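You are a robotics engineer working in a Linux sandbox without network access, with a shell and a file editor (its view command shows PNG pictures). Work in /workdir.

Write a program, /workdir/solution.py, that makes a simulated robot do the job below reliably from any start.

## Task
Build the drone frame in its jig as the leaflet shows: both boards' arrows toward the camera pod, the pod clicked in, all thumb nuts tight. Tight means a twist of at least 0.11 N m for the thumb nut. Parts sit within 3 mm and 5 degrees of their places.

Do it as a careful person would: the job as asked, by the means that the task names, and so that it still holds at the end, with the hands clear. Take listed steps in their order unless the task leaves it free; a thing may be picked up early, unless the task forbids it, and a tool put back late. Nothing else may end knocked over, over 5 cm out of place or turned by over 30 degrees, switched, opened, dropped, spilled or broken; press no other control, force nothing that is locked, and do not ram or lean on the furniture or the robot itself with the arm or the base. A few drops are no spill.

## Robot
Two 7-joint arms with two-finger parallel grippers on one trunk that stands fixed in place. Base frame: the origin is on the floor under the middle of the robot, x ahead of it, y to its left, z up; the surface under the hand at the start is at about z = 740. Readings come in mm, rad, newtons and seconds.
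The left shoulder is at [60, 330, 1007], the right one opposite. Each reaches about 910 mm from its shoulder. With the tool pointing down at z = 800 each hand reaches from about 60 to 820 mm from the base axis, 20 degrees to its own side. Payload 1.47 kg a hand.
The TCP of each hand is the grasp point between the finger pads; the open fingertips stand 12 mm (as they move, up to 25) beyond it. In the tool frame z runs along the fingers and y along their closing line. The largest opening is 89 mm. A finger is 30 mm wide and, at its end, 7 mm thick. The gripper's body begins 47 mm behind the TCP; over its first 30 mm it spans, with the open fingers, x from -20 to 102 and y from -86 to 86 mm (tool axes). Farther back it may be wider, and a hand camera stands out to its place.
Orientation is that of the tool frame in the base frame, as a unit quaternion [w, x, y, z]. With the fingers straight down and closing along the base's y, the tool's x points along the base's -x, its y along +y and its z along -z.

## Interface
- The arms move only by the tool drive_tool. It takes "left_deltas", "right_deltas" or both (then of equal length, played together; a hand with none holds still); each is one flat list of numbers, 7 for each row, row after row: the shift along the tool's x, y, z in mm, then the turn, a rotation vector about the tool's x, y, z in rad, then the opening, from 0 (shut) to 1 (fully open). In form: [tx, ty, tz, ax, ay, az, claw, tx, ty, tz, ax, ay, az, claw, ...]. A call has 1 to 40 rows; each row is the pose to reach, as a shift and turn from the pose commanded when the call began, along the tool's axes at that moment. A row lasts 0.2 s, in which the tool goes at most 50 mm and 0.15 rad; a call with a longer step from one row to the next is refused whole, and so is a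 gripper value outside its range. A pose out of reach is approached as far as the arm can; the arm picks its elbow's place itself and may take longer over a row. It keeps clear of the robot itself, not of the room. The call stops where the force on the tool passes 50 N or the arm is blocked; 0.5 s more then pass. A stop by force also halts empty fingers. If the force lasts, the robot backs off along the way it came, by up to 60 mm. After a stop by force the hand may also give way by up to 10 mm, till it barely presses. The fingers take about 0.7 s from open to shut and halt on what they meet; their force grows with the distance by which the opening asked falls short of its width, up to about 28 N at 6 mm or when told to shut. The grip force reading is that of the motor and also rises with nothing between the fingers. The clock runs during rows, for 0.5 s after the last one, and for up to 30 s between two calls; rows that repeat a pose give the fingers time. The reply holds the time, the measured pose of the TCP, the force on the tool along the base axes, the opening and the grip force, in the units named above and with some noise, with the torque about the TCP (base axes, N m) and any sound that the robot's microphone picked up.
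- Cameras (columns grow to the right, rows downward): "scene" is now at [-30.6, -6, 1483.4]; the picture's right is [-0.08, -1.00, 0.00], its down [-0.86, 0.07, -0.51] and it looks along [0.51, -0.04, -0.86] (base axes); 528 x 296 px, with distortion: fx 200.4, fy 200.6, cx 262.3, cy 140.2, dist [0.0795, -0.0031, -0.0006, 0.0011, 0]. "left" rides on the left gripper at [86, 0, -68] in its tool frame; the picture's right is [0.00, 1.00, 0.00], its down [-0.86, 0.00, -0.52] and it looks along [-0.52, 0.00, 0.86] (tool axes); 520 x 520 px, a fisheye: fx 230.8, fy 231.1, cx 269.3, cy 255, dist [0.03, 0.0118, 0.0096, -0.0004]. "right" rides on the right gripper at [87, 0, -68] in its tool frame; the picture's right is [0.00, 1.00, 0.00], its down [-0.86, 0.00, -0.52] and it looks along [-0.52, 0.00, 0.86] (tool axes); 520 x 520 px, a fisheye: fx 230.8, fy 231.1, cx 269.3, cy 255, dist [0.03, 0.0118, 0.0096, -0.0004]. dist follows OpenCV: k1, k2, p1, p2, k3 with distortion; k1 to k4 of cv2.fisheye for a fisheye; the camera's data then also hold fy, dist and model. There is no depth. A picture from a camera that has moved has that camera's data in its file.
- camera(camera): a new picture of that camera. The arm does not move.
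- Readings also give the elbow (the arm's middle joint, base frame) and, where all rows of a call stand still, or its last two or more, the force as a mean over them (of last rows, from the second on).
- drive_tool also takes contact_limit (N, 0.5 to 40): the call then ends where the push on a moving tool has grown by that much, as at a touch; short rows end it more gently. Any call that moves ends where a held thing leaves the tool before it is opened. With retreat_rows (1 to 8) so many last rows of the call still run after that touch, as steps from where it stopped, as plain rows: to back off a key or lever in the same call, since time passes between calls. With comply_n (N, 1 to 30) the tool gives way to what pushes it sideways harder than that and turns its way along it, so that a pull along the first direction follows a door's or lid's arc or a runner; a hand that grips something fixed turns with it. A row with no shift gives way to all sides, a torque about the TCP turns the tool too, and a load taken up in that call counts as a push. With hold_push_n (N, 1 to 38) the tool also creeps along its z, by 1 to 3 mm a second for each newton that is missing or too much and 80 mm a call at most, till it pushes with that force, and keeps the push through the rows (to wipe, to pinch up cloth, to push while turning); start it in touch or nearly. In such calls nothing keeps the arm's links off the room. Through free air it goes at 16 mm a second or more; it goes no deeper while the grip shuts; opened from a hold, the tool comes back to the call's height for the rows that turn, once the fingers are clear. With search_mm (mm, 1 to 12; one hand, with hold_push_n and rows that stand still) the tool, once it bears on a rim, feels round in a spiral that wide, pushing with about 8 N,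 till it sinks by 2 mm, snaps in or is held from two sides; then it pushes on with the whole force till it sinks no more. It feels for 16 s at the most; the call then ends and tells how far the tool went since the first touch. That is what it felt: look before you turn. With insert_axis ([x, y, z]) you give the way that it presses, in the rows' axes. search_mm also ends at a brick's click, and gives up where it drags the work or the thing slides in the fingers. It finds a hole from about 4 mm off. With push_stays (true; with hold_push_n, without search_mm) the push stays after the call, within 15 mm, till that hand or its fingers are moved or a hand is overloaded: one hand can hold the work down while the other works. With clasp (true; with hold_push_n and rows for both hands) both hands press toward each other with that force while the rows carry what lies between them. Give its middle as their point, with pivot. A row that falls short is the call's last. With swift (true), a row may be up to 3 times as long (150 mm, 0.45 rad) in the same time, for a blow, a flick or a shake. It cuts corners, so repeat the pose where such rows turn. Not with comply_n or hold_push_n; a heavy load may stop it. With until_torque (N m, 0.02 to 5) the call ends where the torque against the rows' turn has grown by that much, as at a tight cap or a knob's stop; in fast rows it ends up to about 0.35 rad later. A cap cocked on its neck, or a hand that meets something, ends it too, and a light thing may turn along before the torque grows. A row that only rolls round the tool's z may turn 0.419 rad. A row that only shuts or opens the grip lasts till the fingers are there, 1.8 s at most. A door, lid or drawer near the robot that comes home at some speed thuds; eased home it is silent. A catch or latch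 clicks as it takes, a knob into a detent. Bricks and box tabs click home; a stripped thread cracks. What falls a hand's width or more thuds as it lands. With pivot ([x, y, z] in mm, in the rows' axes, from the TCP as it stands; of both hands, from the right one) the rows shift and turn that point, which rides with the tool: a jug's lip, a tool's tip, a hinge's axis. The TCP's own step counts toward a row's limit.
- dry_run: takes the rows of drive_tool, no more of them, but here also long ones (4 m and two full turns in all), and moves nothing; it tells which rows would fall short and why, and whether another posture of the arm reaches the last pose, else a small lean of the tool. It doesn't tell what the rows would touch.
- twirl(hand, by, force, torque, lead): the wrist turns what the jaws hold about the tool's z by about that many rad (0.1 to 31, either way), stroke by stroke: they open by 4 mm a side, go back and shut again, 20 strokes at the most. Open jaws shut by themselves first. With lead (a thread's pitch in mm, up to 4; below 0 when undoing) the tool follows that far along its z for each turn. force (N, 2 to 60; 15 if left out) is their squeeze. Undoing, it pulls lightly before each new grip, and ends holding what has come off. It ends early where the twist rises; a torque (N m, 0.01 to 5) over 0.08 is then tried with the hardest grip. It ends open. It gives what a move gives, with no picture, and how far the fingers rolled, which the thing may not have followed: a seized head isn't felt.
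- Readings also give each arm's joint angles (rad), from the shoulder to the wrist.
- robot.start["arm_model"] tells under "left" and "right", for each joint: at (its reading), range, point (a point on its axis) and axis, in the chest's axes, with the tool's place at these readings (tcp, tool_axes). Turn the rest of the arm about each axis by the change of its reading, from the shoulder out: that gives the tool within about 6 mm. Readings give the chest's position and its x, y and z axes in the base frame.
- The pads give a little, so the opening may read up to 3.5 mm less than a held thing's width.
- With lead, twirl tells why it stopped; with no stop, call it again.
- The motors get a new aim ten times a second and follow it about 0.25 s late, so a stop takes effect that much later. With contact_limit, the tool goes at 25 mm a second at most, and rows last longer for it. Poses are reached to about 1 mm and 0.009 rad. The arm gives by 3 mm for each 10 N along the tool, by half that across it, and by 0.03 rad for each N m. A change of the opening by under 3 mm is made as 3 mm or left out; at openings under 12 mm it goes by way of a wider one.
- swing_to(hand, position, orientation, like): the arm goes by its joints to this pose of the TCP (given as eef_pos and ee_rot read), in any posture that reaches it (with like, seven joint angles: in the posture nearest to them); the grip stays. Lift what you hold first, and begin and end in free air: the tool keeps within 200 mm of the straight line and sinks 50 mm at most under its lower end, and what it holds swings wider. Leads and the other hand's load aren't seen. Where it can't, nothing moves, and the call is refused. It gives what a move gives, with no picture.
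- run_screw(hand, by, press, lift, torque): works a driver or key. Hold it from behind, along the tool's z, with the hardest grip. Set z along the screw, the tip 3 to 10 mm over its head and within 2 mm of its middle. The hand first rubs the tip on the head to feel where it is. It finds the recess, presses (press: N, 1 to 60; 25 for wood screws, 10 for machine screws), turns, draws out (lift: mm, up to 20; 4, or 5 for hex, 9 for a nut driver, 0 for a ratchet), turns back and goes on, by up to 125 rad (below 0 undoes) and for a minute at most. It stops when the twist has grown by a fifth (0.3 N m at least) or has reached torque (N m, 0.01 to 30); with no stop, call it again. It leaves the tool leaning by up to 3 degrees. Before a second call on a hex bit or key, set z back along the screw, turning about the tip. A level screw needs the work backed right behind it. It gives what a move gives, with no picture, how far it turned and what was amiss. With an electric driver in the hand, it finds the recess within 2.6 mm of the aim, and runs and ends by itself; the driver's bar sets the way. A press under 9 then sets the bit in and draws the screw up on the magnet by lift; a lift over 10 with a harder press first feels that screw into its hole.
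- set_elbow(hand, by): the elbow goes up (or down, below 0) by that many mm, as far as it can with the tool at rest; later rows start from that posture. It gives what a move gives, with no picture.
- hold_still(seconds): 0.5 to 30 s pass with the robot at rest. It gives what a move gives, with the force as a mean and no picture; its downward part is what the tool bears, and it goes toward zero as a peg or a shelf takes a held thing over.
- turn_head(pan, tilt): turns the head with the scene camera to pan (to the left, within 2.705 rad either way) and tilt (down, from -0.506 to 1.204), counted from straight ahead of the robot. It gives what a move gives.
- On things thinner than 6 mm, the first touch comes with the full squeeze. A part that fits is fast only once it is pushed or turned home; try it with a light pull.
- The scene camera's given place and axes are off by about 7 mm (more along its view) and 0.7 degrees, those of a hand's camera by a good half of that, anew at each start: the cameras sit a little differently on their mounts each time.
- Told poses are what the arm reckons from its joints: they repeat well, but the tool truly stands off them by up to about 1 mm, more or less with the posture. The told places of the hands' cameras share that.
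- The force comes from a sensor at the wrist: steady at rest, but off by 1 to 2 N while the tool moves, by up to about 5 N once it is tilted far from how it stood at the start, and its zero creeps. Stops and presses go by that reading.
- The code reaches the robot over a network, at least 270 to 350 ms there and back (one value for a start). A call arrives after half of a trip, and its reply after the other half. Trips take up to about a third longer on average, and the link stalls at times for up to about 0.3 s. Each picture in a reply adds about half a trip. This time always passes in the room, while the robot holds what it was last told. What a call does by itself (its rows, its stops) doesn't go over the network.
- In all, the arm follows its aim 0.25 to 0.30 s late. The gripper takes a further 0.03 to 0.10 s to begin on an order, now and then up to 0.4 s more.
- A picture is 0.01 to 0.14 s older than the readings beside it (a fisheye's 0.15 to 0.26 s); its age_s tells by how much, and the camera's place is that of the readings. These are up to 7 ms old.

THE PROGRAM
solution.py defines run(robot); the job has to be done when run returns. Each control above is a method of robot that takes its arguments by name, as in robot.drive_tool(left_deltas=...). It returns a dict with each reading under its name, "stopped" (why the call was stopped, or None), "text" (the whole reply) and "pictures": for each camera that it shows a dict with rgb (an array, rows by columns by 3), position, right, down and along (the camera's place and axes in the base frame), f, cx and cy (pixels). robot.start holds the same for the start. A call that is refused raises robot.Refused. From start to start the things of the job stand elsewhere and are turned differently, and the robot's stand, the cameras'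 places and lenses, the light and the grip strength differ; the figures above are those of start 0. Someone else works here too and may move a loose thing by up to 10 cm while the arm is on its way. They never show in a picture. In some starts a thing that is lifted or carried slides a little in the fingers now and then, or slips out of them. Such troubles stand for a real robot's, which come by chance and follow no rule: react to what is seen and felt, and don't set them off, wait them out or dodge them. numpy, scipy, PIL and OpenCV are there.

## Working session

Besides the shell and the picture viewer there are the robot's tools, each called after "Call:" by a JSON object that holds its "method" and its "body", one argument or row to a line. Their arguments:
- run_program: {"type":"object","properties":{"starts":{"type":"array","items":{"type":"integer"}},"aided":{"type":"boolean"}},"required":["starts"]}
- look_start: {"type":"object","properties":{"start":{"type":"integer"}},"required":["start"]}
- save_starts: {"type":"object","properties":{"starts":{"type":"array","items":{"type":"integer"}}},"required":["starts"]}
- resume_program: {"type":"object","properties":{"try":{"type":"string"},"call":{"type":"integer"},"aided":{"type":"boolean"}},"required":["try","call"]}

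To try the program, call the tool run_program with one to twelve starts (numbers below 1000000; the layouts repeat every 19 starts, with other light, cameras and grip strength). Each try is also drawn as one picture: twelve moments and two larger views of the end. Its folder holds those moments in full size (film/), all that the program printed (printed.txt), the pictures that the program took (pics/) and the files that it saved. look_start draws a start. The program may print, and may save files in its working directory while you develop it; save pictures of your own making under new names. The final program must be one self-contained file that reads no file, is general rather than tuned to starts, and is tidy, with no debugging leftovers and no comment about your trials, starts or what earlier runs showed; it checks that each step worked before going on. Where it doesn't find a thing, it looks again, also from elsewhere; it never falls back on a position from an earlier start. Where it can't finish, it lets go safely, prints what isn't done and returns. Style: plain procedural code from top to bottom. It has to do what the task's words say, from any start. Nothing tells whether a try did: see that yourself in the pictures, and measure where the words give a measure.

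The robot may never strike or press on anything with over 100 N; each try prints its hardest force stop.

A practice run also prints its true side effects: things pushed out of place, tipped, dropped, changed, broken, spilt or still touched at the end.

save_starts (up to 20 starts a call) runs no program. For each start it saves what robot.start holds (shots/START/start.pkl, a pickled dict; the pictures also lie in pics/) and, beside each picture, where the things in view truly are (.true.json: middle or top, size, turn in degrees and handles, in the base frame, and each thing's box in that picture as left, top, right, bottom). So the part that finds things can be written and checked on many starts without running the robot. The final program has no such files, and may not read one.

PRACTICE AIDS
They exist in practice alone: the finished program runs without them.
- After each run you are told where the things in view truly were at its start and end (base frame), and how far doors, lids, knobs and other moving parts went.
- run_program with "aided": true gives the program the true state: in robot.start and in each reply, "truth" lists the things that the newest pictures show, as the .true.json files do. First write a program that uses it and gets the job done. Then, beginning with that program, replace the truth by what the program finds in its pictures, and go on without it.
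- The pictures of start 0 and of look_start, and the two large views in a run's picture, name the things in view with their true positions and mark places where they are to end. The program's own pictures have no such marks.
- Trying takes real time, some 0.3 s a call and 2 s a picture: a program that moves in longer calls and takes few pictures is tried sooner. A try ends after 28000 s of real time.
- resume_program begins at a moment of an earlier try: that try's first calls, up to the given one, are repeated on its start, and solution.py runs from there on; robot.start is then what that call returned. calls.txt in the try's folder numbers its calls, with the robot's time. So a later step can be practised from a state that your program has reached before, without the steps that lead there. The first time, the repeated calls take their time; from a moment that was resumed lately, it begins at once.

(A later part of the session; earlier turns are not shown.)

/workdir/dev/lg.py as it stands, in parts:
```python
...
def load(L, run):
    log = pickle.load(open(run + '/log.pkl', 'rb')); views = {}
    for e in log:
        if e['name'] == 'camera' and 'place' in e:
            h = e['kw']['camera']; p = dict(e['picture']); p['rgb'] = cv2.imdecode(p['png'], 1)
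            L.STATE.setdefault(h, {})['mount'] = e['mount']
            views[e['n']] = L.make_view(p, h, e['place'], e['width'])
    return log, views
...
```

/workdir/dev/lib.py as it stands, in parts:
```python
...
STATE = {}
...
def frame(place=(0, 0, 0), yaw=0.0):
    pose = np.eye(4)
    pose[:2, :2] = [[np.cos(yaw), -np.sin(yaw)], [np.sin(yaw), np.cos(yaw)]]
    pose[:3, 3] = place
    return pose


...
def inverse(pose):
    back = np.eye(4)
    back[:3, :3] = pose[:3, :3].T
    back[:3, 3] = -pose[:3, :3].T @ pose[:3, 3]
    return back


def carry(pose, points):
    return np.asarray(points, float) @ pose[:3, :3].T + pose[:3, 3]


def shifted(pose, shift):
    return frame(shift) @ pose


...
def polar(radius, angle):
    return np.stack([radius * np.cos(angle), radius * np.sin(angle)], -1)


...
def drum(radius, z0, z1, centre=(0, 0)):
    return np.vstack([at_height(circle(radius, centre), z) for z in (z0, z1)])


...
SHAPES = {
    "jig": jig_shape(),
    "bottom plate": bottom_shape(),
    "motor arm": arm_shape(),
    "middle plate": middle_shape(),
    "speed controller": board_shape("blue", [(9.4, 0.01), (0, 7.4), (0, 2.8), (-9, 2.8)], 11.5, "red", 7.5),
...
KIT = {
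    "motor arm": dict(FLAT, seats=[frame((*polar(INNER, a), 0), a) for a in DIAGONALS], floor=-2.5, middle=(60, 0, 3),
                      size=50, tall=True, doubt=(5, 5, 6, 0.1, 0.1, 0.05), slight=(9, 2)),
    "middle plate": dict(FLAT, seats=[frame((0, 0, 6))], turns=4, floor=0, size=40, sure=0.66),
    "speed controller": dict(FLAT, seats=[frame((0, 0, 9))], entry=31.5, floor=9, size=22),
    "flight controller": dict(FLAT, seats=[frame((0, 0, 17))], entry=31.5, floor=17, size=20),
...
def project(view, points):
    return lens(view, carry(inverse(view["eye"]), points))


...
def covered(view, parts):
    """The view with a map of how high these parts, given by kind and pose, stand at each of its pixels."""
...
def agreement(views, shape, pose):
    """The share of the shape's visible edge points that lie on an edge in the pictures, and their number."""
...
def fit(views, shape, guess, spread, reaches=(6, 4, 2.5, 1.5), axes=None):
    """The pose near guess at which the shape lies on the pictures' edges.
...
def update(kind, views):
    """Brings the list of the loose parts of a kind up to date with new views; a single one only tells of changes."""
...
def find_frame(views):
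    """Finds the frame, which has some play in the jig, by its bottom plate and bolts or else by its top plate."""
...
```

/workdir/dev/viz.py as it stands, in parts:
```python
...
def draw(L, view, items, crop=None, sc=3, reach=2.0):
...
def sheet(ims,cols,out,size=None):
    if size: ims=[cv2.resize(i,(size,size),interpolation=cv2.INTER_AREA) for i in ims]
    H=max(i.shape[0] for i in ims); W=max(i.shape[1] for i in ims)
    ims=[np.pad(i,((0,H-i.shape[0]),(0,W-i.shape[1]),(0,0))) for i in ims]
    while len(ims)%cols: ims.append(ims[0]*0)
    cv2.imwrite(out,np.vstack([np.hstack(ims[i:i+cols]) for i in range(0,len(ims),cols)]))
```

```bash
cd /workdir; sed -E 's/^\[([0-9]+) [0-9]+s\]//; s/ +/ /g; s/\.0([], ])/\1/g; s/\[ /[/g' runs/024_start52/notes.txt | cut -c1-130
```

```text
 frame [1.37 -2.71 0.35] (0.62 142)
 nut 2 right [-0.45 -0.15 0. ] (0.89 53)
 gripped 15.5 ([565, -82, 798] 130 0)
 0 head -34 T -0.01 w 15.5 [0.2 -1.7 1.3] ([565, -81, 798] 90 0) 
 1 head -73 T 0.05 w 15.5 [-1.4 -2.6 1.5] ([565, -81, 798] 49 0) 
 2 head -114 T 0.05 w 15.5 [-1.9 -2. 2.2] ([565, -81, 798] 10 0) 
 3 head -154 T 0.06 w 15.5 [-4.1 -2.8 3.6] ([565, -81, 798] -30 0) 
 4 head 166 T 0.08 w 15.5 [-3.2 -1. 2.4] ([565, -81, 798] -69 0) 
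 5 head 126 T 0.11 w 15.5 [-0.9 -0.5 2.1] ([565, -81, 798] -110 0) 
 6 head 86 T 0.1 w 15.5 [-2.2 0. 0.9] ([565, -81, 798] -135 0) 
 7 head 46 T 0.04 w 14.8 [-3. 0. 0.9] ([565, -81, 798] -156 0) 
 gripped 14.8 ([564, -81, 798] -155 0)
 0 head -34 T 0.06 w 15.1 [1. -3. 0.7] ([563, -82, 798] -156 0) 
 1 head -74 T 0.13 w 14.8 [-2.1 -4.6 1.1] ([565, -81, 798] 175 0) 
 2 head -114 T -0.04 w 15.1 [-1. 0.5 0.5] ([565, -81, 798] 174 0) 
 3 head -154 T 0.09 w 14.8 [-1.1 0.7 0.5] ([564, -82, 798] 140 0) 
 4 head 166 T 0.12 w 15.5 [0.1 -0.9 0.4] ([563, -82, 798] 118 0) 
 5 head 126 T 0.16 w 15.5 [-0.1 -1.8 0.7] ([564, -81, 798] 117 0) 
 6 head 86 T 0.2 w 15.1 [-0.3 2.4 0.8] ([565, -81, 798] 118 0) 
 7 head 46 T 0.26 w 14.8 [-3.6 -0.7 2.1] ([564, -82, 798] 118 0) 
 gripped 14.8 ([564, -82, 798] 118 0)
 0 head -34 T 0.03 w 15.1 [1.3 -2.5 0.5] ([563, -82, 798] 117 0) 
 1 head -74 T 0.03 w 15.5 [-1. -2.8 1.7] ([565, -81, 798] 118 0) 
 2 head -114 T 0.09 w 15.5 [-1.9 0.2 1.3] ([565, -81, 798] 118 0) 
 3 head -154 T 0.13 w 15.5 [0.7 0.6 0.3] ([564, -82, 798] 117 0) 
 4 head 166 T 0.14 w 15.5 [1.1 -1.4 0.8] ([563, -82, 798] 117 0) 
 5 head 126 T 0.2 w 15.5 [0.2 -2.6 1.3] ([564, -82, 798] 117 0) 
 6 head 86 T 0.16 w 15.1 [-1.6 0. 1.2] ([565, -81, 798] 118 0) 
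 7 head 47 T 0.25 w 14.8 [-2.2 0.6 1.1] ([565, -81, 798] 118 0) 
 frame [1.45 -2.37 0.24] (0.65 126)
 nut 1 right [0.72 -0.37 0. ] (0.53 53)
 gripped 15.5 ([499, -82, 798] 46 0)
 0 head -30 T 0.11 w 15.5 [-0.6 -0.8 1.1] ([498, -82, 798] 11 0) 
 1 head -70 T 0.21 w 14.8 [-1.8 -2.7 1.4] ([498, -81, 798] 1 0) 
 2 head -111 T -0.02 w 15.1 [-0.6 1.4 1. ] ([499, -82, 798] -4 0) 
 3 head -151 T 0.02 w 15.5 [-0.2 1.2 1.2] ([499, -83, 798] -6 0) 
 4 head 169 T 0.05 w 15.5 [2.7 -0.3 0.5] ([497, -82, 798] -7 0) 
 5 head 129 T 0.06 w 15.5 [-3.5 -3.6 6.2] ([497, -81, 798] -7 0) 
 6 head 89 T -0.05 w 15.1 [-1.3 -1.5 2. ] ([499, -82, 798] -28 0) 
 7 head 49 T 0.02 w 15.1 [-1.6 -1. 0.8] ([499, -82, 798] -56 0) 
 gripped 14.8 ([498, -82, 798] -55 0)
 0 head -31 T 0.04 w 14.8 [0.8 -0.4 0.7] ([497, -81, 798] -55 0) 
 1 head -71 T 0.04 w 15.5 [-0.5 -3. 0.7] ([498, -81, 798] -67 0) 
 2 head -111 T 0.03 w 15.1 [-2.3 -1.4 1.6] ([499, -82, 798] -81 0) 
 3 head -151 T 0.05 w 15.1 [-2.9 -0.5 0.7] ([499, -82, 798] -121 0) 
 4 head 169 T 0.06 w 15.5 [-0.7 0. 0.9] ([499, -82, 798] -145 0) 
 5 head 129 T 0.08 w 15.1 [-2.1 -3.4 0.7] ([498, -81, 798] -158 0) 
 6 head 89 T 0.13 w 15.5 [-4.3 -3.2 0.5] ([499, -82, 798] 178 0) 
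 7 head 49 T 0.18 w 15.5 [-2. 0.6 0.6] ([498, -82, 798] 177 0) 
 gripped 15.5 ([499, -82, 798] 178 0)
 0 head -31 T 0 w 14.8 [0.4 -0.9 1.3] ([498, -81, 798] 168 0) 
 1 head -70 T 0.12 w 15.1 [-1.7 -4.2 0.6] ([497, -81, 798] 141 0) 
 2 head -110 T 0.04 w 14.8 [-0.1 0.8 0.5] ([499, -82, 798] 136 0) 
 3 head -151 T 0.02 w 15.5 [-1.7 -1.2 3.2] ([499, -83, 798] 115 0) 
 4 head 169 T 0.19 w 15.5 [2.7 -0.1 0.8] ([497, -82, 798] 114 0) 
 5 head 129 T 0.26 w 15.1 [-0.7 -3.8 1.3] ([497, -81, 798] 114 0) 
 6 head 89 T 0.2 w 14.8 [-2.8 -2.4 4.3] ([498, -81, 798] 114 0) 
 7 head 49 T -0.01 w 14.8 [-1.3 0.7 0.7] ([499, -82, 798] 115 0) 
 frame [0.56 -2.82 -0.01] (0.64 146)
 nut 0 right [0.59 -0.29 0. ] (0.75 53)
 gripped 15.5 ([498, -16, 798] -23 0)
 0 head -4 T 0 w 14.8 [1.5 -0.2 0.8] ([498, -16, 798] -28 0) 
 1 head -24 T 0.14 w 14.8 [-1.9 -0.3 1.1] ([498, -15, 798] -46 0) 
 2 head -44 T 0.2 w 14.8 [-2.2 -1.3 1.2] ([498, -15, 798] -63 0) 
 3 head -64 T 0.14 w 15.5 [-2.4 -3.4 1.8] ([498, -15, 798] -67 0) 
 4 head -85 T -0.01 w 14.8 [-3.9 -2.5 2.7] ([498, -15, 798] -67 0) 
 5 head -104 T 0.16 w 15.5 [-3.6 -1.1 1. ] ([498, -15, 798] -70 0) 
 6 head -124 T -0.01 w 15.5 [-2.2 0.8 2. ] ([498, -16, 798] -69 0) 
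 7 head -144 T 0.18 w 15.1 [-1.2 1.5 0.7] ([498, -16, 798] -71 0) 
 8 head -165 T 0.05 w 15.5 [0.9 0.6 0.8] ([498, -17, 798] -71 0) 
 9 head 175 T 0.14 w 14.8 [0.7 -2.1 0.9] ([498, -16, 798] -71 0) 
```

```bash
cd /workdir/dev; cat viz.py | head -40; cat t36.py; cat > t42.py <<'E'
import lib as L, lg, numpy as np, cv2, sys
run=sys.argv[1]
log,views=lg.load(L,'/workdir/runs/'+run)
st=[e for e in log if e.get('what')=='end'][0]['state']
tiles=[]
for n in map(int,sys.argv[2:]):
    v=views[n]
    p=L.project(v,L.carry(st['frame'],(0,0,40)))
    x,y=np.clip(p,110,410).astype(int)
    t=cv2.resize(np.clip(v['rgb'][y-110:y+110,x-110:x+110],0,255).astype(np.uint8),None,fx=2.4,fy=2.4,interpolation=cv2.INTER_CUBIC)
    cv2.putText(t,str(n),(5,20),0,.7,(255,0,0),2); tiles.append(t[...,::-1])
while len(tiles)%3: tiles.append(tiles[0]*0)
cv2.imwrite('/workdir/tmp/a.png',np.vstack([np.hstack(tiles[i:i+3]) for i in range(0,len(tiles),3)]))
E
python3 t42.py 022_start52 360 457 501 589 611 643 && echo ok
```

```text
import cv2, numpy as np
def draw(L, view, items, crop=None, sc=3, reach=2.0):
    im=np.clip(view['rgb'],0,255).astype(np.uint8)[:,:,::-1]
    allp=[]
    im=cv2.resize(im,None,fx=sc,fy=sc,interpolation=cv2.INTER_CUBIC)
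    for kind,pose in items:
        sh=L.SHAPES[kind] if isinstance(kind,str) else kind
        e=L.find_edges(view,sh,pose,reach)
        if not len(e['point']): continue
        p=L.project(view,L.carry(pose,e['point'])); m=np.abs(L.misfit(view,e,pose)); allp.append(p)
        for q,f,mm in zip(p,e['found'],m):
            cv2.circle(im,tuple(np.round((q+0.5)*sc-0.5).astype(int)),1,(0,255,0) if f and mm<0.9 else (0,0,255),-1)
    if crop and allp:
        p=np.vstack(allp); c=(p.min(0)+p.max(0))/2; c=np.clip(c,crop/2,520-crop/2)
        x,y=((c-crop/2)*sc).astype(int); im=im[y:y+int(crop*sc),x:x+int(crop*sc)]
    return im
def sheet(ims,cols,out,size=None):
    if size: ims=[cv2.resize(i,(size,size),interpolation=cv2.INTER_AREA) for i in ims]
    H=max(i.shape[0] for i in ims); W=max(i.shape[1] for i in ims)
    ims=[np.pad(i,((0,H-i.shape[0]),(0,W-i.shape[1]),(0,0))) for i in ims]
    while len(ims)%cols: ims.append(ims[0]*0)
    cv2.imwrite(out,np.vstack([np.hstack(ims[i:i+cols]) for i in range(0,len(ims),cols)]))
import lib as L, lg, numpy as np, sys, viz, cv2
log,views=lg.load(L,'/workdir/runs/'+sys.argv[1])
ims=[np.clip(views[int(n)]['rgb'],0,255).astype(np.uint8)[:,:,::-1] for n in sys.argv[2:]]
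viz.sheet([cv2.resize(i[60:440,70:450],None,fx=1.6,fy=1.6,interpolation=cv2.INTER_CUBIC) for i in ims],3,'/workdir/tmp/a.png')
ok
```

View /workdir/tmp/a.png

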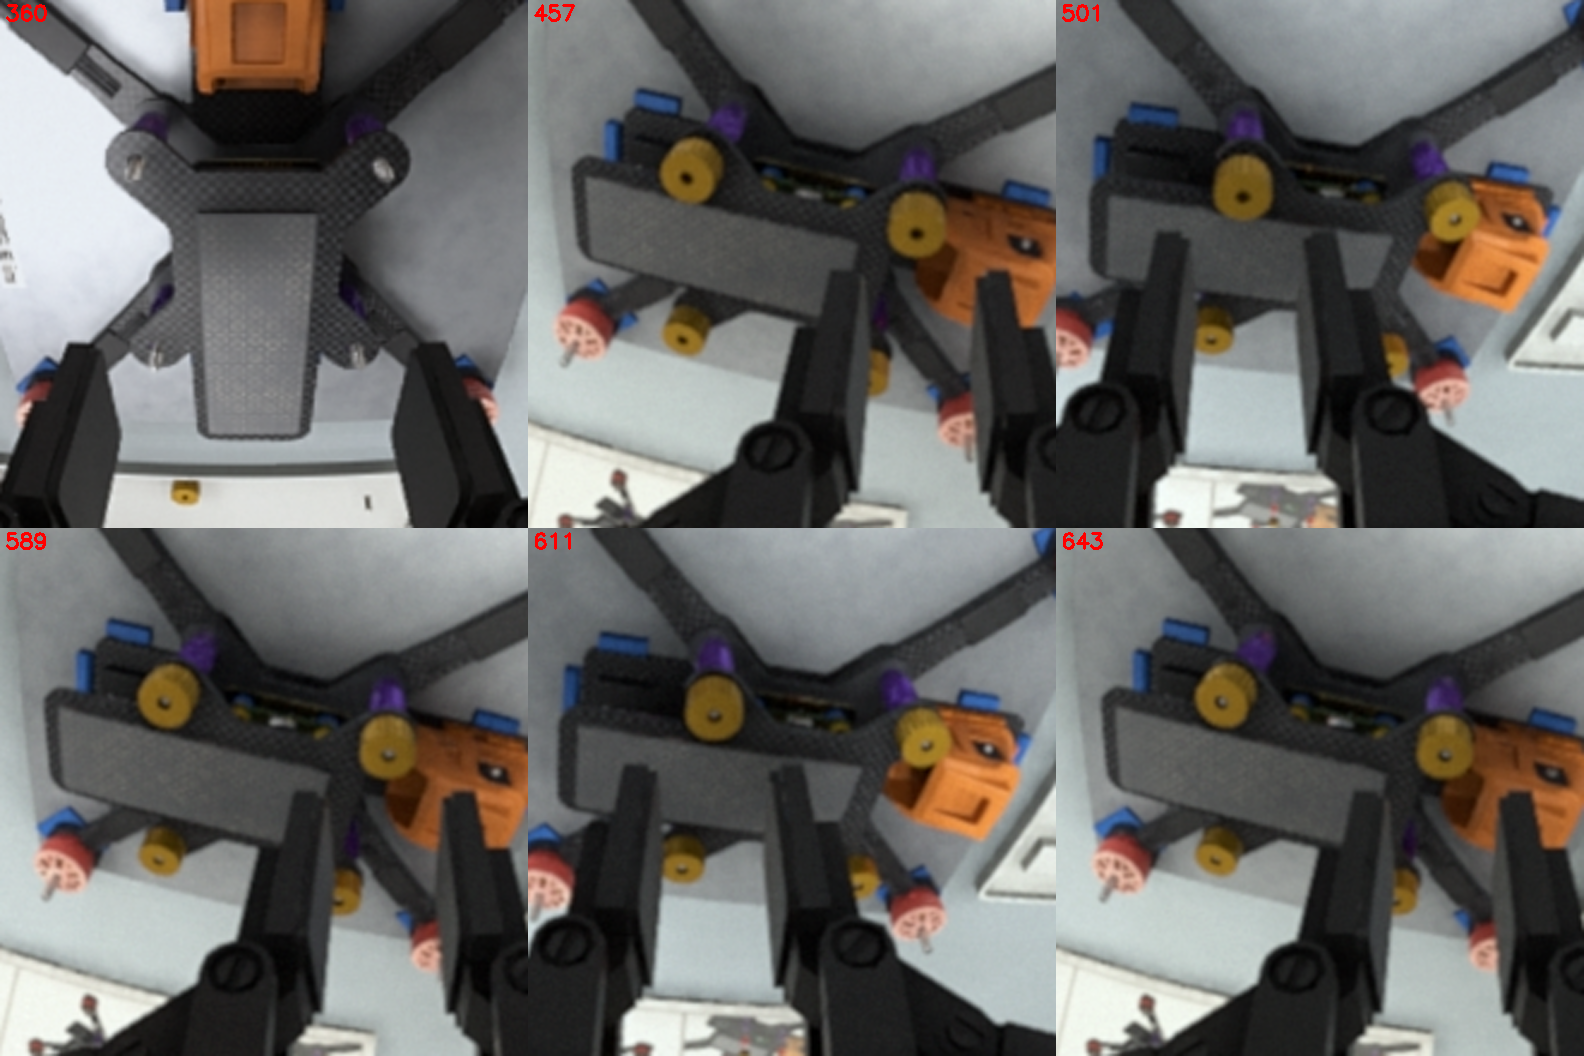

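```bash
cd /workdir; python3 - <<'E'
import json,glob,pickle,numpy as np
seen=set()
for f in sorted(glob.glob('shots/*/pics/*.true.json'))[:12]:
    t=json.load(open(f))
    for x in t['things']:
        if x['name'] not in seen: seen.add(x['name']); print({k:v for k,v in x.items()})
log=pickle.load(open('runs/024_start52/log.pkl','rb'))
e=[e for e in log if e['name']=='camera'][5]
for x in e['reply']['truth']: print(x)
E
cd dev; python3 - <<'E'
import pickle,numpy as np
for run in ('021_start45','021_start46','021_start47','021_start50','022_start51','022_start52','022_start54'):
    log=pickle.load(open('/workdir/runs/'+run+'/log.pkl','rb'))
    st=[e for e in log if e.get('what')=='end'][0]['state']
    z=[]
    for e in log:
        if 'reply' in e and e['name']=='drive_tool' and any('tighten' in s for s in e['stack'][:3]):
            h='left' if 'left_deltas' in e['kw'] else 'right'; r=e['reply']
            if r[h+'_gripper_width']<17:
                p=np.linalg.inv(st['frame'])@np.r_[r[h+'_eef_pos'],1]
                z.append((int(np.degrees(np.arctan2(p[1],p[0]))%360//90),r[h+'_eef_pos'][2],r[h+'_contact_force'][2]))
    z=np.array(z); print(run,h,'jig z %.1f'%st['frame'][2,3],[(k,round(z[z[:,0]==k,1].mean(),1),round(z[z[:,0]==k,2].max(),1)) for k in range(4) if (z[:,0]==k).any()])
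E
```

```text
{'name': 'motor arm', 'centre': [459.0, 372.0, 772.0], 'size': [143.0, 30.0, 38.0], 'yaw': 0.0, 'tilt': 0, 'foot_top_z': [753.0, 791.0], 'box': [391, 158, 430, 243]}
{'name': 'middle plate', 'centre': [318.0, 215.0, 755.0], 'size': [84.0, 84.0, 3.0], 'yaw': -90.0, 'tilt': 0, 'foot_top_z': [753.0, 756.0], 'box': [297, 70, 371, 136]}
{'name': 'top plate', 'centre': [318.0, 332.0, 756.0], 'size': [122.0, 84.0, 6.0], 'yaw': -90.0, 'tilt': 0, 'foot_top_z': [753.0, 759.0], 'box': [360, 77, 452, 152]}
{'name': 'speed controller', 'centre': [318.0, -210.0, 757.0], 'size': [45.0, 41.0, 8.0], 'yaw': -90.0, 'tilt': 0, 'foot_top_z': [753.0, 761.0], 'box': [49, 112, 84, 148]}
{'name': 'flight controller', 'centre': [318.0, -292.0, 757.0], 'size': [38.0, 38.0, 8.0], 'yaw': -90.0, 'tilt': 0, 'foot_top_z': [753.0, 761.0], 'box': [22, 123, 52, 156]}
{'name': 'spacer', 'centre': [554.0, -316.0, 754.0], 'size': [11.0, 11.0, 28.0], 'yaw': -164.0, 'tilt': 0, 'foot_top_z': [740.0, 768.0], 'box': [60, 246, 71, 257]}
{'name': 'thumb nut', 'centre': [255.0, -242.0, 745.0], 'size': [16.0, 16.0, 10.0], 'yaw': -139.0, 'tilt': 0, 'foot_top_z': [740.0, 750.0], 'box': [45, 90, 60, 107]}
{'name': 'motor arm', 'centre': [475.0, -108.0, 772.0], 'size': [143.0, 30.0, 38.0], 'yaw': -133.0, 'tilt': 0, 'foot_top_z': [753.0, 791.0]}
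{'name': 'motor arm', 'centre': [589.0, 10.0, 772.0], 'size': [143.0, 30.0, 38.0], 'yaw': 46.0, 'tilt': 0, 'foot_top_z': [753.0, 791.0]}
{'name': 'motor arm', 'centre': [473.0, 9.0, 772.0], 'size': [143.0, 30.0, 38.0], 'yaw': 136.0, 'tilt': 0, 'foot_top_z': [753.0, 791.0]}
{'name': 'motor arm', 'centre': [590.0, -106.0, 772.0], 'size': [143.0, 30.0, 38.0], 'yaw': -44.0, 'tilt': 0, 'foot_top_z': [753.0, 791.0]}
{'name': 'middle plate', 'centre': [532.0, -49.0, 760.0], 'size': [84.0, 84.0, 3.0], 'yaw': -90.0, 'tilt': 0, 'foot_top_z': [759.0, 762.0]}
{'name': 'top plate', 'centre': [532.0, -67.0, 793.0], 'size': [122.0, 84.0, 6.0], 'yaw': -90.0, 'tilt': 0, 'foot_top_z': [790.0, 796.0]}
{'name': 'speed controller', 'centre': [531.0, -48.0, 766.0], 'size': [45.0, 41.0, 8.0], 'yaw': -90.0, 'tilt': 0, 'foot_top_z': [762.0, 770.0]}
{'name': 'flight controller', 'centre': [531.0, -48.0, 774.0], 'size': [38.0, 38.0, 8.0], 'yaw': -90.0, 'tilt': 0, 'foot_top_z': [770.0, 778.0]}
{'name': 'spacer', 'centre': [565.0, -81.0, 776.0], 'size': [11.0, 11.0, 28.0], 'yaw': -160.0, 'tilt': 0, 'foot_top_z': [762.0, 790.0]}
{'name': 'spacer', 'centre': [499.0, -82.0, 776.0], 'size': [11.0, 11.0, 28.0], 'yaw': 68.0, 'tilt': 0, 'foot_top_z': [762.0, 790.0]}
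{'name': 'spacer', 'centre': [564.0, -15.0, 776.0], 'size': [11.0, 11.0, 28.0], 'yaw': 12.0, 'tilt': 0, 'foot_top_z': [762.0, 790.0]}
{'name': 'spacer', 'centre': [499.0, -16.0, 776.0], 'size': [11.0, 11.0, 28.0], 'yaw': -24.0, 'tilt': 0, 'foot_top_z': [762.0, 790.0]}
{'name': 'thumb nut', 'centre': [564.0, -15.0, 798.0], 'size': [16.0, 16.0, 10.0], 'yaw': 137.0, 'tilt': 0, 'foot_top_z': [793.0, 803.0]}
{'name': 'thumb nut', 'centre': [498.0, -16.0, 798.0], 'size': [16.0, 16.0, 10.0], 'yaw': -28.0, 'tilt': 0, 'foot_top_z': [793.0, 803.0]}
{'name': 'thumb nut', 'centre': [565.0, -81.0, 798.0], 'size': [16.0, 16.0, 10.0], 'yaw': -30.0, 'tilt': 0, 'foot_top_z': [793.0, 803.0]}
{'name': 'thumb nut', 'centre': [499.0, -82.0, 798.0], 'size': [16.0, 16.0, 10.0], 'yaw': 46.0, 'tilt': 0, 'foot_top_z': [793.0, 803.0]}Traceback (most recent call last):
  File "<stdin>", line 12, in <module>
NameError: name 'h' is not defined
```

```bash
cd /workdir/dev; python3 - <<'E'
import pickle,numpy as np,glob,re
for run in sorted(glob.glob('/workdir/runs/0[12]*')):
    try: log=pickle.load(open(run+'/log.pkl','rb'))
    except Exception: continue
    st=[e for e in log if e.get('what')=='end']
    notes=open(run+'/notes.txt').read() if glob.glob(run+'/notes.txt') else ''
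    cal=re.findall(r'calibrate (\w+) .*?\(([-\d.]+) ([-\d.]+) ([-\d.]+) \|',notes)
    if not st or 'frame' not in st[0]['state']: continue
    st=st[0]['state']; z=[]
    for e in log:
        if 'reply' in e and e['name']=='drive_tool' and any('tighten' in s for s in e['stack'][:4]):
            h='left' if 'left_deltas' in e['kw'] else 'right'; r=e['reply']
            if 13<r[h+'_gripper_width']<17:
                p=np.linalg.inv(st['frame'])@np.r_[r[h+'_eef_pos'],1]
                z.append((int(np.degrees(np.arctan2(p[1],p[0]))%360//90),r[h+'_eef_pos'][2],r[h+'_contact_force'][2]))
    z=np.array(z).reshape(-1,3)
    nut=notes[notes.find('take thumb'):]
    downs=re.findall(r'down \[\s*\S+\s+\S+\s+(\S+?)\s*\] \[\s*\S+\s+\S+\s+(\S+?)\s*\]',nut)
    print(run[-11:],[(c[0][0],c[3]) for c in cal],'z %.1f'%st['frame'][2,3],[(k,float(round(z[z[:,0]==k,1].min()-24.9,1)),float(round(z[z[:,0]==k,2].max(),1))) for k in range(4) if (z[:,0]==k).any()],' '.join('%s/%s'%d for d in downs))
E
```

```text
017_start38 [] z 752.5 [] 
017_start39 [] z 752.5 [] 
017_start43 [] z 752.3 [] 
017_start48 [] z 752.0 [] 
019_start43 [('r', '752.1'), ('l', '752.0')] z 752.0 [] 
019_start48 [('r', '751.7'), ('l', '752.2')] z 752.2 [] 
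020_start42 [('r', '752.0'), ('l', '753.0')] z 753.0 [(0, 797.5, 2.0), (1, 797.6, 2.4), (2, 797.3, 1.0)] -0.59/-0.6 -0.51/0.4 -0.16/-0.5 -0.2/-0.2
020_start44 [('r', '752.8'), ('l', '752.1')] z 752.1 [(0, 797.1, 3.9), (1, 796.6, 3.2), (2, 796.2, 1.6)] 1.05/2. 1.41/3.3 1.64/3.8 1.22/1.9
020_start49 [('r', '752.9'), ('l', '752.3')] z 752.3 [] 1.13/2.8
021_start45 [('r', '753.2'), ('l', '752.2')] z 752.2 [(0, 796.7, 2.3), (1, 797.0, 2.6), (2, 797.0, 2.4), (3, 797.6, 2.1)] 1.97/3. 1.55/3.9 2.55/6.1 4.24/4.6
021_start46 [('r', '751.8'), ('l', '751.9')] z 751.9 [(0, 797.3, 2.6), (1, 796.5, 1.5), (2, 796.7, 2.3), (3, 796.6, 2.1)] 1.5/2.6 -0.23/-1.1 0.39/1.4 -0.06/0.7
021_start47 [('r', '752.6'), ('l', '752.7')] z 752.7 [(0, 797.4, 1.6), (1, 797.4, 1.6), (2, 797.1, 1.7), (3, 797.3, 2.4)] 3.44/1.2 1.29/2.3 0.99/2.1 1.25/1.5
021_start50 [('r', '752.4'), ('l', '752.4')] z 752.4 [(0, 797.1, 1.7), (1, 797.1, 2.0), (2, 797.1, 2.1), (3, 797.0, 0.7)] 1.17/0.3 1.41/1.8 5.03/0.2 1.16/2.9
022_start51 [('r', '752.3'), ('l', '753.1')] z 753.1 [(0, 796.8, 3.4), (1, 796.9, 2.7), (2, 796.8, 3.1), (3, 796.7, 3.9)] 1.14/3. 1.69/3.6 0.91/2.2 1.46/3.6
022_start52 [('r', '752.7'), ('l', '751.8')] z 751.8 [(0, 795.2, 6.8), (1, 795.6, 5.3), (2, 795.9, 2.9), (3, 795.1, 2.8)] 0.86/3.6 6.09/1.3 5.49/8.9 1.32/2.8
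022_start53 [('r', '751.9'), ('l', '752.4')] z 752.4 [] 
022_start54 [('r', '752.3'), ('l', '752.4')] z 752.4 [(0, 796.0, 1.5), (1, 796.1, 2.6), (2, 796.2, 2.3), (3, 795.8, 2.8)] 1./2.6 0.75/1.2 1.04/1.8 0.95/1.6
```

```bash
cd /workdir/dev; cat > t43.py <<'E'
import lib as L, lg, numpy as np, cv2, sys, viz
run='022_start52'
log,views=lg.load(L,'/workdir/runs/'+run)
st=[e for e in log if e.get('what')=='end'][0]['state']; L.STATE.update(st); L.STATE['held']=None
ims=[]
for n,k,t in ((457,0,0),(501,1,0),(589,0,35),(611,1,35),(598,2,35),(729,1,35)):
    v=views[n]; L.STATE['frame']=st['frame']
    for _ in range(2): L.find_frame([v])
    seat=L.shifted(L.KIT['thumb nut']['seats'][k],(0,0,-t*L.LEAD))
    g=L.STATE['frame']@seat
    a=L.fit([v],L.SHAPES['thumb nut'],g,(1.5,1.5,0,0,0,0)); b=L.fit([v],L.SHAPES['thumb nut'],g,(2.5,2.5,1.5,0,0,0),(8,6,4,2.5,1.5))
    print(n,a[:3,3]-g[:3,3],L.agreement([v],L.SHAPES['thumb nut'],a),b[:3,3],b[:3,3]-g[:3,3],L.agreement([v],L.SHAPES['thumb nut'],b))
    ims.append(viz.draw(L,v,[('thumb nut',a),('top plate',L.STATE['frame']@L.KIT['top plate']['seats'][0])],crop=220,sc=3))
viz.sheet(ims,3,'/workdir/tmp/a.png',520)
E
python3 t43.py
```

```text
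  frame [ 0.5  -2.86 -0.3 ] (np.float64(0.6510067114093959), 149)
  frame [ 0.49 -2.89 -0.34] (np.float64(0.6490066225165563), 151)
457 [ 0.11 -0.08  0.  ] (np.float64(0.6981132075471698), 53) [499.3  -16.09 796.32] [-0.48 -0.19  0.92] (np.float64(0.7169811320754716), 53)
  frame [ 0.87 -1.24 -0.1 ] (np.float64(0.5634920634920635), 126)
  frame [ 0.95 -0.86 -0.38] (np.float64(0.6666666666666666), 126)
501 [1.43 0.06 0.  ] (np.float64(0.6851851851851852), 54) [498.11 -82.08 796.86] [ 0.5  -0.18  1.46] (np.float64(0.8703703703703703), 54)
  frame [ 0.32 -3.02 -0.21] (np.float64(0.6216216216216216), 148)
  frame [ 0.31 -3.07 -0.24] (np.float64(0.6216216216216216), 148)
589 [0.07 0.01 0.  ] (np.float64(0.7358490566037735), 53) [499.45 -16.25 792.23] [-0.44 -0.11  0.73] (np.float64(0.7547169811320755), 53)
  frame [ 0.72 -1.64 -0.38] (np.float64(0.6904761904761905), 126)
  frame [ 0.7  -1.54 -0.57] (np.float64(0.6854838709677419), 124)
611 [1.25 0.4  0.  ] (np.float64(0.5849056603773585), 53) [498.71 -81.92 792.84] [0.54 0.13 1.34] (np.float64(0.6226415094339622), 53)
  frame [ 1.27 -2.5   0.73] (np.float64(0.6453900709219859), 141)
  frame [ 1.24 -2.49  0.81] (np.float64(0.6363636363636364), 143)
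598 [-0.49 -0.19  0.  ] (np.float64(0.9433962264150944), 53) [565.43 -81.32 792.18] [-0.96 -0.24  0.68] (np.float64(0.9433962264150944), 53)
  frame [ 1.29 -1.88 -0.13] (np.float64(0.5887096774193549), 124)
  frame [ 1.44 -1.46 -0.31] (np.float64(0.6220472440944882), 127)
729 [ 0.67 -0.19  0.  ] (np.float64(0.5283018867924528), 53) [498.31 -81.51 792.54] [ 0.07 -0.06  1.04] (np.float64(0.6037735849056604), 53)
```

View /workdir/tmp/a.png

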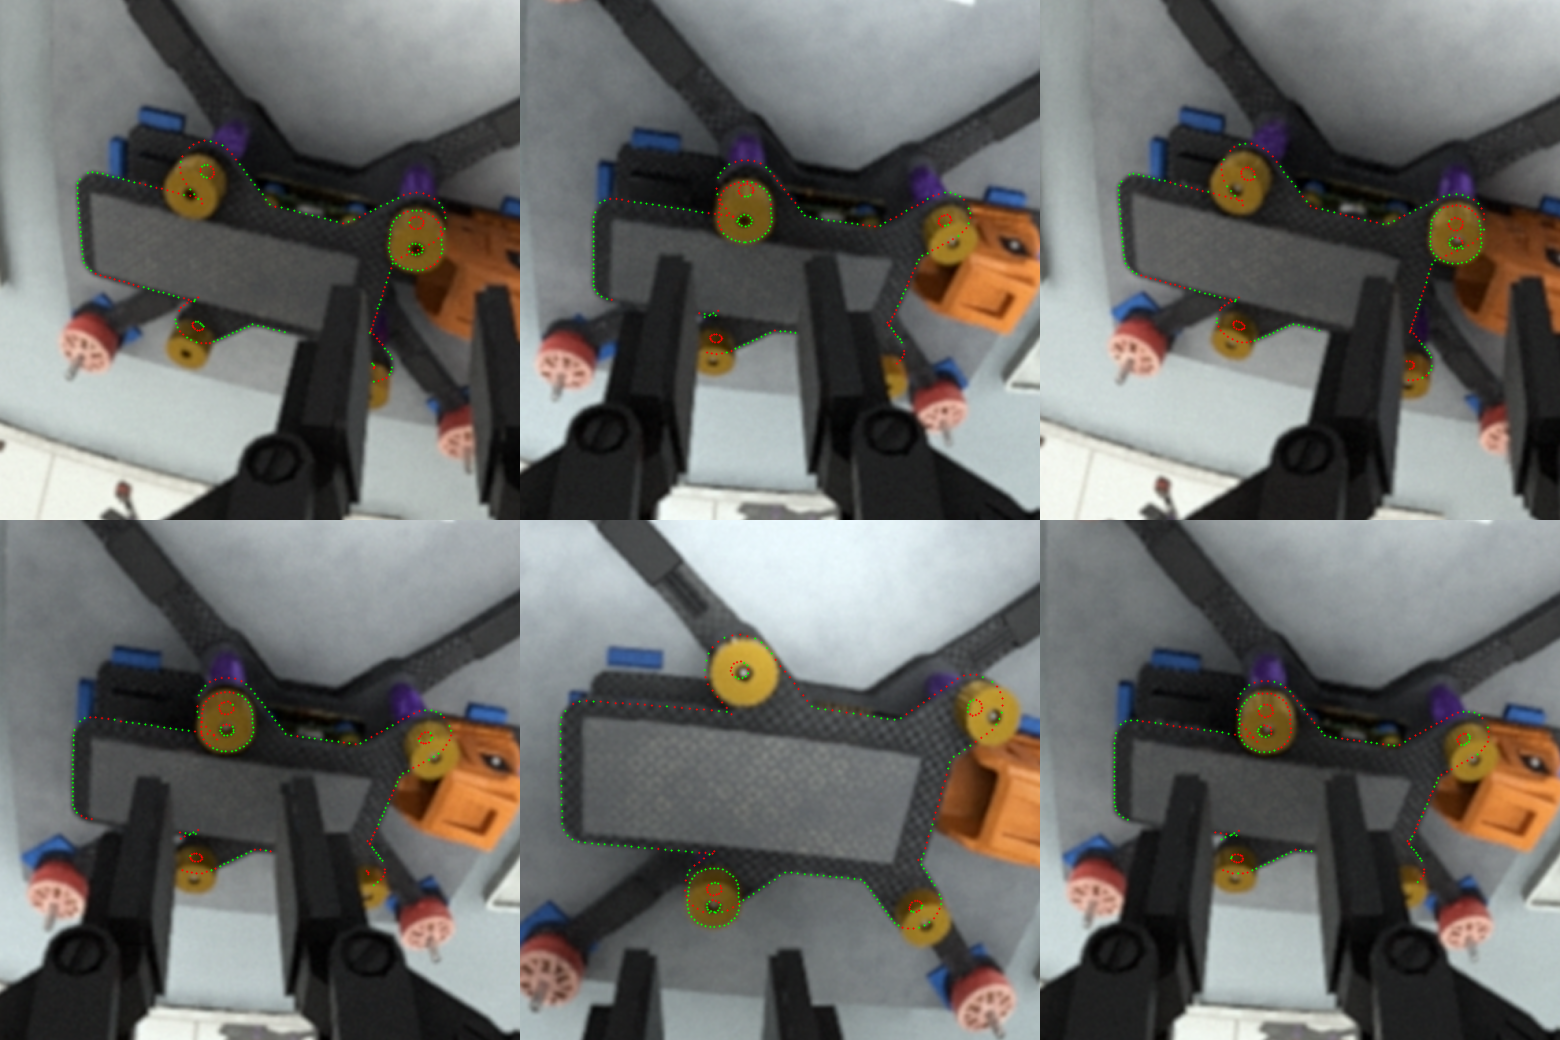

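```bash
cd /workdir/dev; cat > t44.py <<'E'
import lib as L, lg, numpy as np, re, sys
L.note=lambda *a: None
def variants(nuts):
    top=L.SHAPES['top plate']
    bolts=[(L.drum(2,3,13.3,L.polar(L.OUTER,a)),'light') for k,a in enumerate(L.DIAGONALS) if k not in nuts]
    gold=[(L.drum(7.6,8.6,17.6,L.polar(L.OUTER,a)),'gold') for k,a in enumerate(L.DIAGONALS) if k in nuts]
    out={'rims':top['rims'][:1]}
    return {'old':(top,True),'bolts':(dict(out,solids=bolts),True),'both':(dict(out,solids=bolts+gold),False),'only':({'rims':[],'solids':bolts+gold},False)}
res={}
for run in ('021_start45','021_start46','021_start47','021_start50','022_start51','022_start52','022_start54'):
    log,views=lg.load(L,'/workdir/runs/'+run)
    notes=open('/workdir/runs/'+run+'/notes.txt').read()
    lev={h:float(z) for h,z in re.findall(r'calibrate (\w+) .*?\([-\d.]+ [-\d.]+ ([-\d.]+) \|',notes)}
    puts=[e for e in log if e.get('what')=='put']
    i0=[i for i,p in enumerate(puts) if p['plan']['kind']=='thumb nut' and p['plan']['seat'] is not None]
    nuts=[]
    for i in i0:
        p=puts[i]; plan=p['plan']; h=plan['hand']; seat=plan['seat']
        k=int(np.degrees(np.arctan2(seat[1,3],seat[0,3]))%360//90)
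        ns=[e['n'] for e in log if e['name']=='camera' and puts[i-1]['n']<e['n']<=p['n'] and e['kw']['camera']==h and any(s in e['stack'][:3] for s in('seated','line_up','mount_one'))]
        row=[]
        for name,(shape,cov) in variants(nuts).items():
          for own in (0,1):
            F=p['frame'].copy()
            if own: F[2,3]=lev[h]
            pts=[]
            for n in ns:
                v=views[n]; held=[('thumb nut',v['tool']@plan['held'])] if v['width']<17 else []
                parts=[('thumb nut',F@L.KIT['thumb nut']['seats'][j]) for j in nuts] if cov else []
                vv=L.covered(v,parts+held+[('camera pod',F@L.KIT['camera pod']['seats'][0])]); S=L.frame((0,0,37))
                G=L.fit([vv],shape,F@S,(1.2,1.2,0,0,0,0.012),(6,4,2.5,1.5))@L.inverse(S)
                pts.append((G@seat)[:2,3])
            pts=np.array(pts); d=np.sqrt(((pts-pts.mean(0))**2).sum()/max(1,len(pts)-1))
            res.setdefault((name,own),[]).append(d)
            if own: row.append('%s %s %.2f'%(name,np.round(pts.mean(0)-(p['frame']@seat)[:2,3],1),d))
        print(run[-2:],h[0],k,len(ns),' | '.join(row))
        nuts.append(k)
for k,v in res.items(): print(k,np.sqrt(np.mean(np.square(v))).round(2),np.max(v).round(2))
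E
OMP_NUM_THREADS=1 python3 t44.py
```

```text
45 r 3 4 old [0.2 0.8] 0.53 | bolts [0.1 0.7] 0.50 | both [0.1 0.7] 0.50 | only [-0.2  0.3] 0.33
45 r 0 5 old [0.2 0.6] 0.51 | bolts [0.2 0.6] 0.50 | both [0.2 0.5] 0.49 | only [0.  0.2] 0.34
45 r 1 5 old [0.5 1.1] 0.36 | bolts [0.4 1.1] 0.38 | both [0.4 1. ] 0.40 | only [0.2 0.6] 0.44
45 r 2 5 old [ 0.1 -0.8] 0.79 | bolts [ 0.1 -0.9] 0.84 | both [ 0.1 -1. ] 0.91 | only [ 0.  -1.1] 1.04
46 l 0 5 old [0.4 0.1] 0.50 | bolts [0.4 0.1] 0.46 | both [0.4 0.1] 0.46 | only [0.1 0. ] 0.42
46 r 3 4 old [0.2 0.5] 0.38 | bolts [0.3 0.3] 0.47 | both [0.2 0.3] 0.54 | only [0.1 0.1] 0.49
46 r 1 5 old [0.3 0.8] 0.61 | bolts [0.2 0.7] 0.59 | both [0.2 0.5] 0.45 | only [0.1 0.3] 0.40
46 r 2 5 old [0.2 1.2] 0.82 | bolts [0.1 1.1] 0.77 | both [0.2 1.1] 0.72 | only [0.2 0.9] 0.59
47 r 0 4 old [0.1 2.7] 0.53 | bolts [-0.2  2.2] 1.14 | both [-0.2  2.2] 1.14 | only [0.2 1.6] 1.45
47 r 1 5 old [0.1 0.6] 0.59 | bolts [0.1 0.5] 0.55 | both [0.2 0.6] 0.61 | only [0.2 0.6] 0.61
47 r 2 5 old [0.  0.9] 0.86 | bolts [0.  0.8] 0.79 | both [0.1 0.8] 0.81 | only [0.2 0.7] 0.70
47 r 3 5 old [-0.1  1. ] 0.97 | bolts [-0.1  1. ] 0.95 | both [-0.1  1.1] 1.03 | only [-0.  1.] 0.96
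50 l 0 5 old [-0.3  0.1] 0.49 | bolts [-0.3  0.1] 0.47 | both [-0.3  0.1] 0.47 | only [-0.1  0. ] 0.40
50 r 3 4 old [-0.6 -0.1] 0.91 | bolts [-0.5 -0. ] 0.85 | both [-0.4 -0.2] 0.93 | only [-0.2 -0.2] 0.35
50 r 1 5 old [-0.3  0.1] 0.64 | bolts [-0.2  0. ] 0.62 | both [-0.2 -0.1] 0.67 | only [-0.  -0.2] 0.59
50 r 2 5 old [-0.2  1.2] 0.89 | bolts [-0.2  1.2] 0.87 | both [-0.1  1.3] 0.99 | only [0.1 0.8] 0.62
51 l 0 5 old [0.  0.2] 0.32 | bolts [0.1 0.1] 0.23 | both [0.1 0.1] 0.23 | only [ 0.2 -0. ] 0.32
51 l 1 8 old [-0.   0.1] 0.30 | bolts [0. 0.] 0.31 | both [0. 0.] 0.30 | only [ 0.2 -0.2] 0.36
51 l 2 5 old [-0.1  0.1] 0.21 | bolts [-0.1 -0. ] 0.19 | both [ 0.1 -0. ] 0.20 | only [ 0.1 -0.3] 0.36
51 l 3 5 old [-0.2  0.1] 0.32 | bolts [-0.2  0.1] 0.32 | both [-0.2  0. ] 0.26 | only [-0.2 -0.2] 0.40
52 r 0 5 old [-0.1  0. ] 0.46 | bolts [-0.1 -0. ] 0.39 | both [-0.1 -0. ] 0.39 | only [ 0.  -0.2] 0.19
52 r 1 5 old [-0.2 -0.3] 0.52 | bolts [-0.1 -0.4] 0.49 | both [-0.1 -0.5] 0.49 | only [ 0.1 -0.5] 0.53
52 r 2 5 old [-0.1 -0.2] 0.28 | bolts [-0.1 -0.2] 0.35 | both [ 0.  -0.2] 0.33 | only [ 0.1 -0.3] 0.36
52 r 3 5 old [0.2 0.1] 0.37 | bolts [0.2 0. ] 0.38 | both [0.2 0. ] 0.43 | only [0.  0.2] 0.39
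54 r 0 5 old [-0.1  0.1] 0.23 | bolts [-0.   0.1] 0.23 | both [-0.   0.1] 0.23 | only [ 0.1 -0.1] 0.15
54 r 1 5 old [-0.1 -0.1] 0.27 | bolts [-0.1 -0.2] 0.28 | both [-0.1 -0.3] 0.32 | only [ 0.1 -0.5] 0.44
54 r 2 5 old [0.1 0.1] 0.25 | bolts [0.1 0. ] 0.15 | both [ 0.1 -0. ] 0.21 | only [ 0.1 -0.1] 0.28
54 r 3 5 old [0.1 0.3] 0.40 | bolts [0.1 0.2] 0.41 | both [0.  0.2] 0.22 | only [-0.   0.2] 0.18
('old', 0) 0.62 1.13
('old', 1) 0.56 0.97
('bolts', 0) 0.63 1.14
('bolts', 1) 0.57 1.14
('both', 0) 0.65 1.14
('both', 1) 0.59 1.14
('only', 0) 0.55 1.46
('only', 1) 0.56 1.45
```

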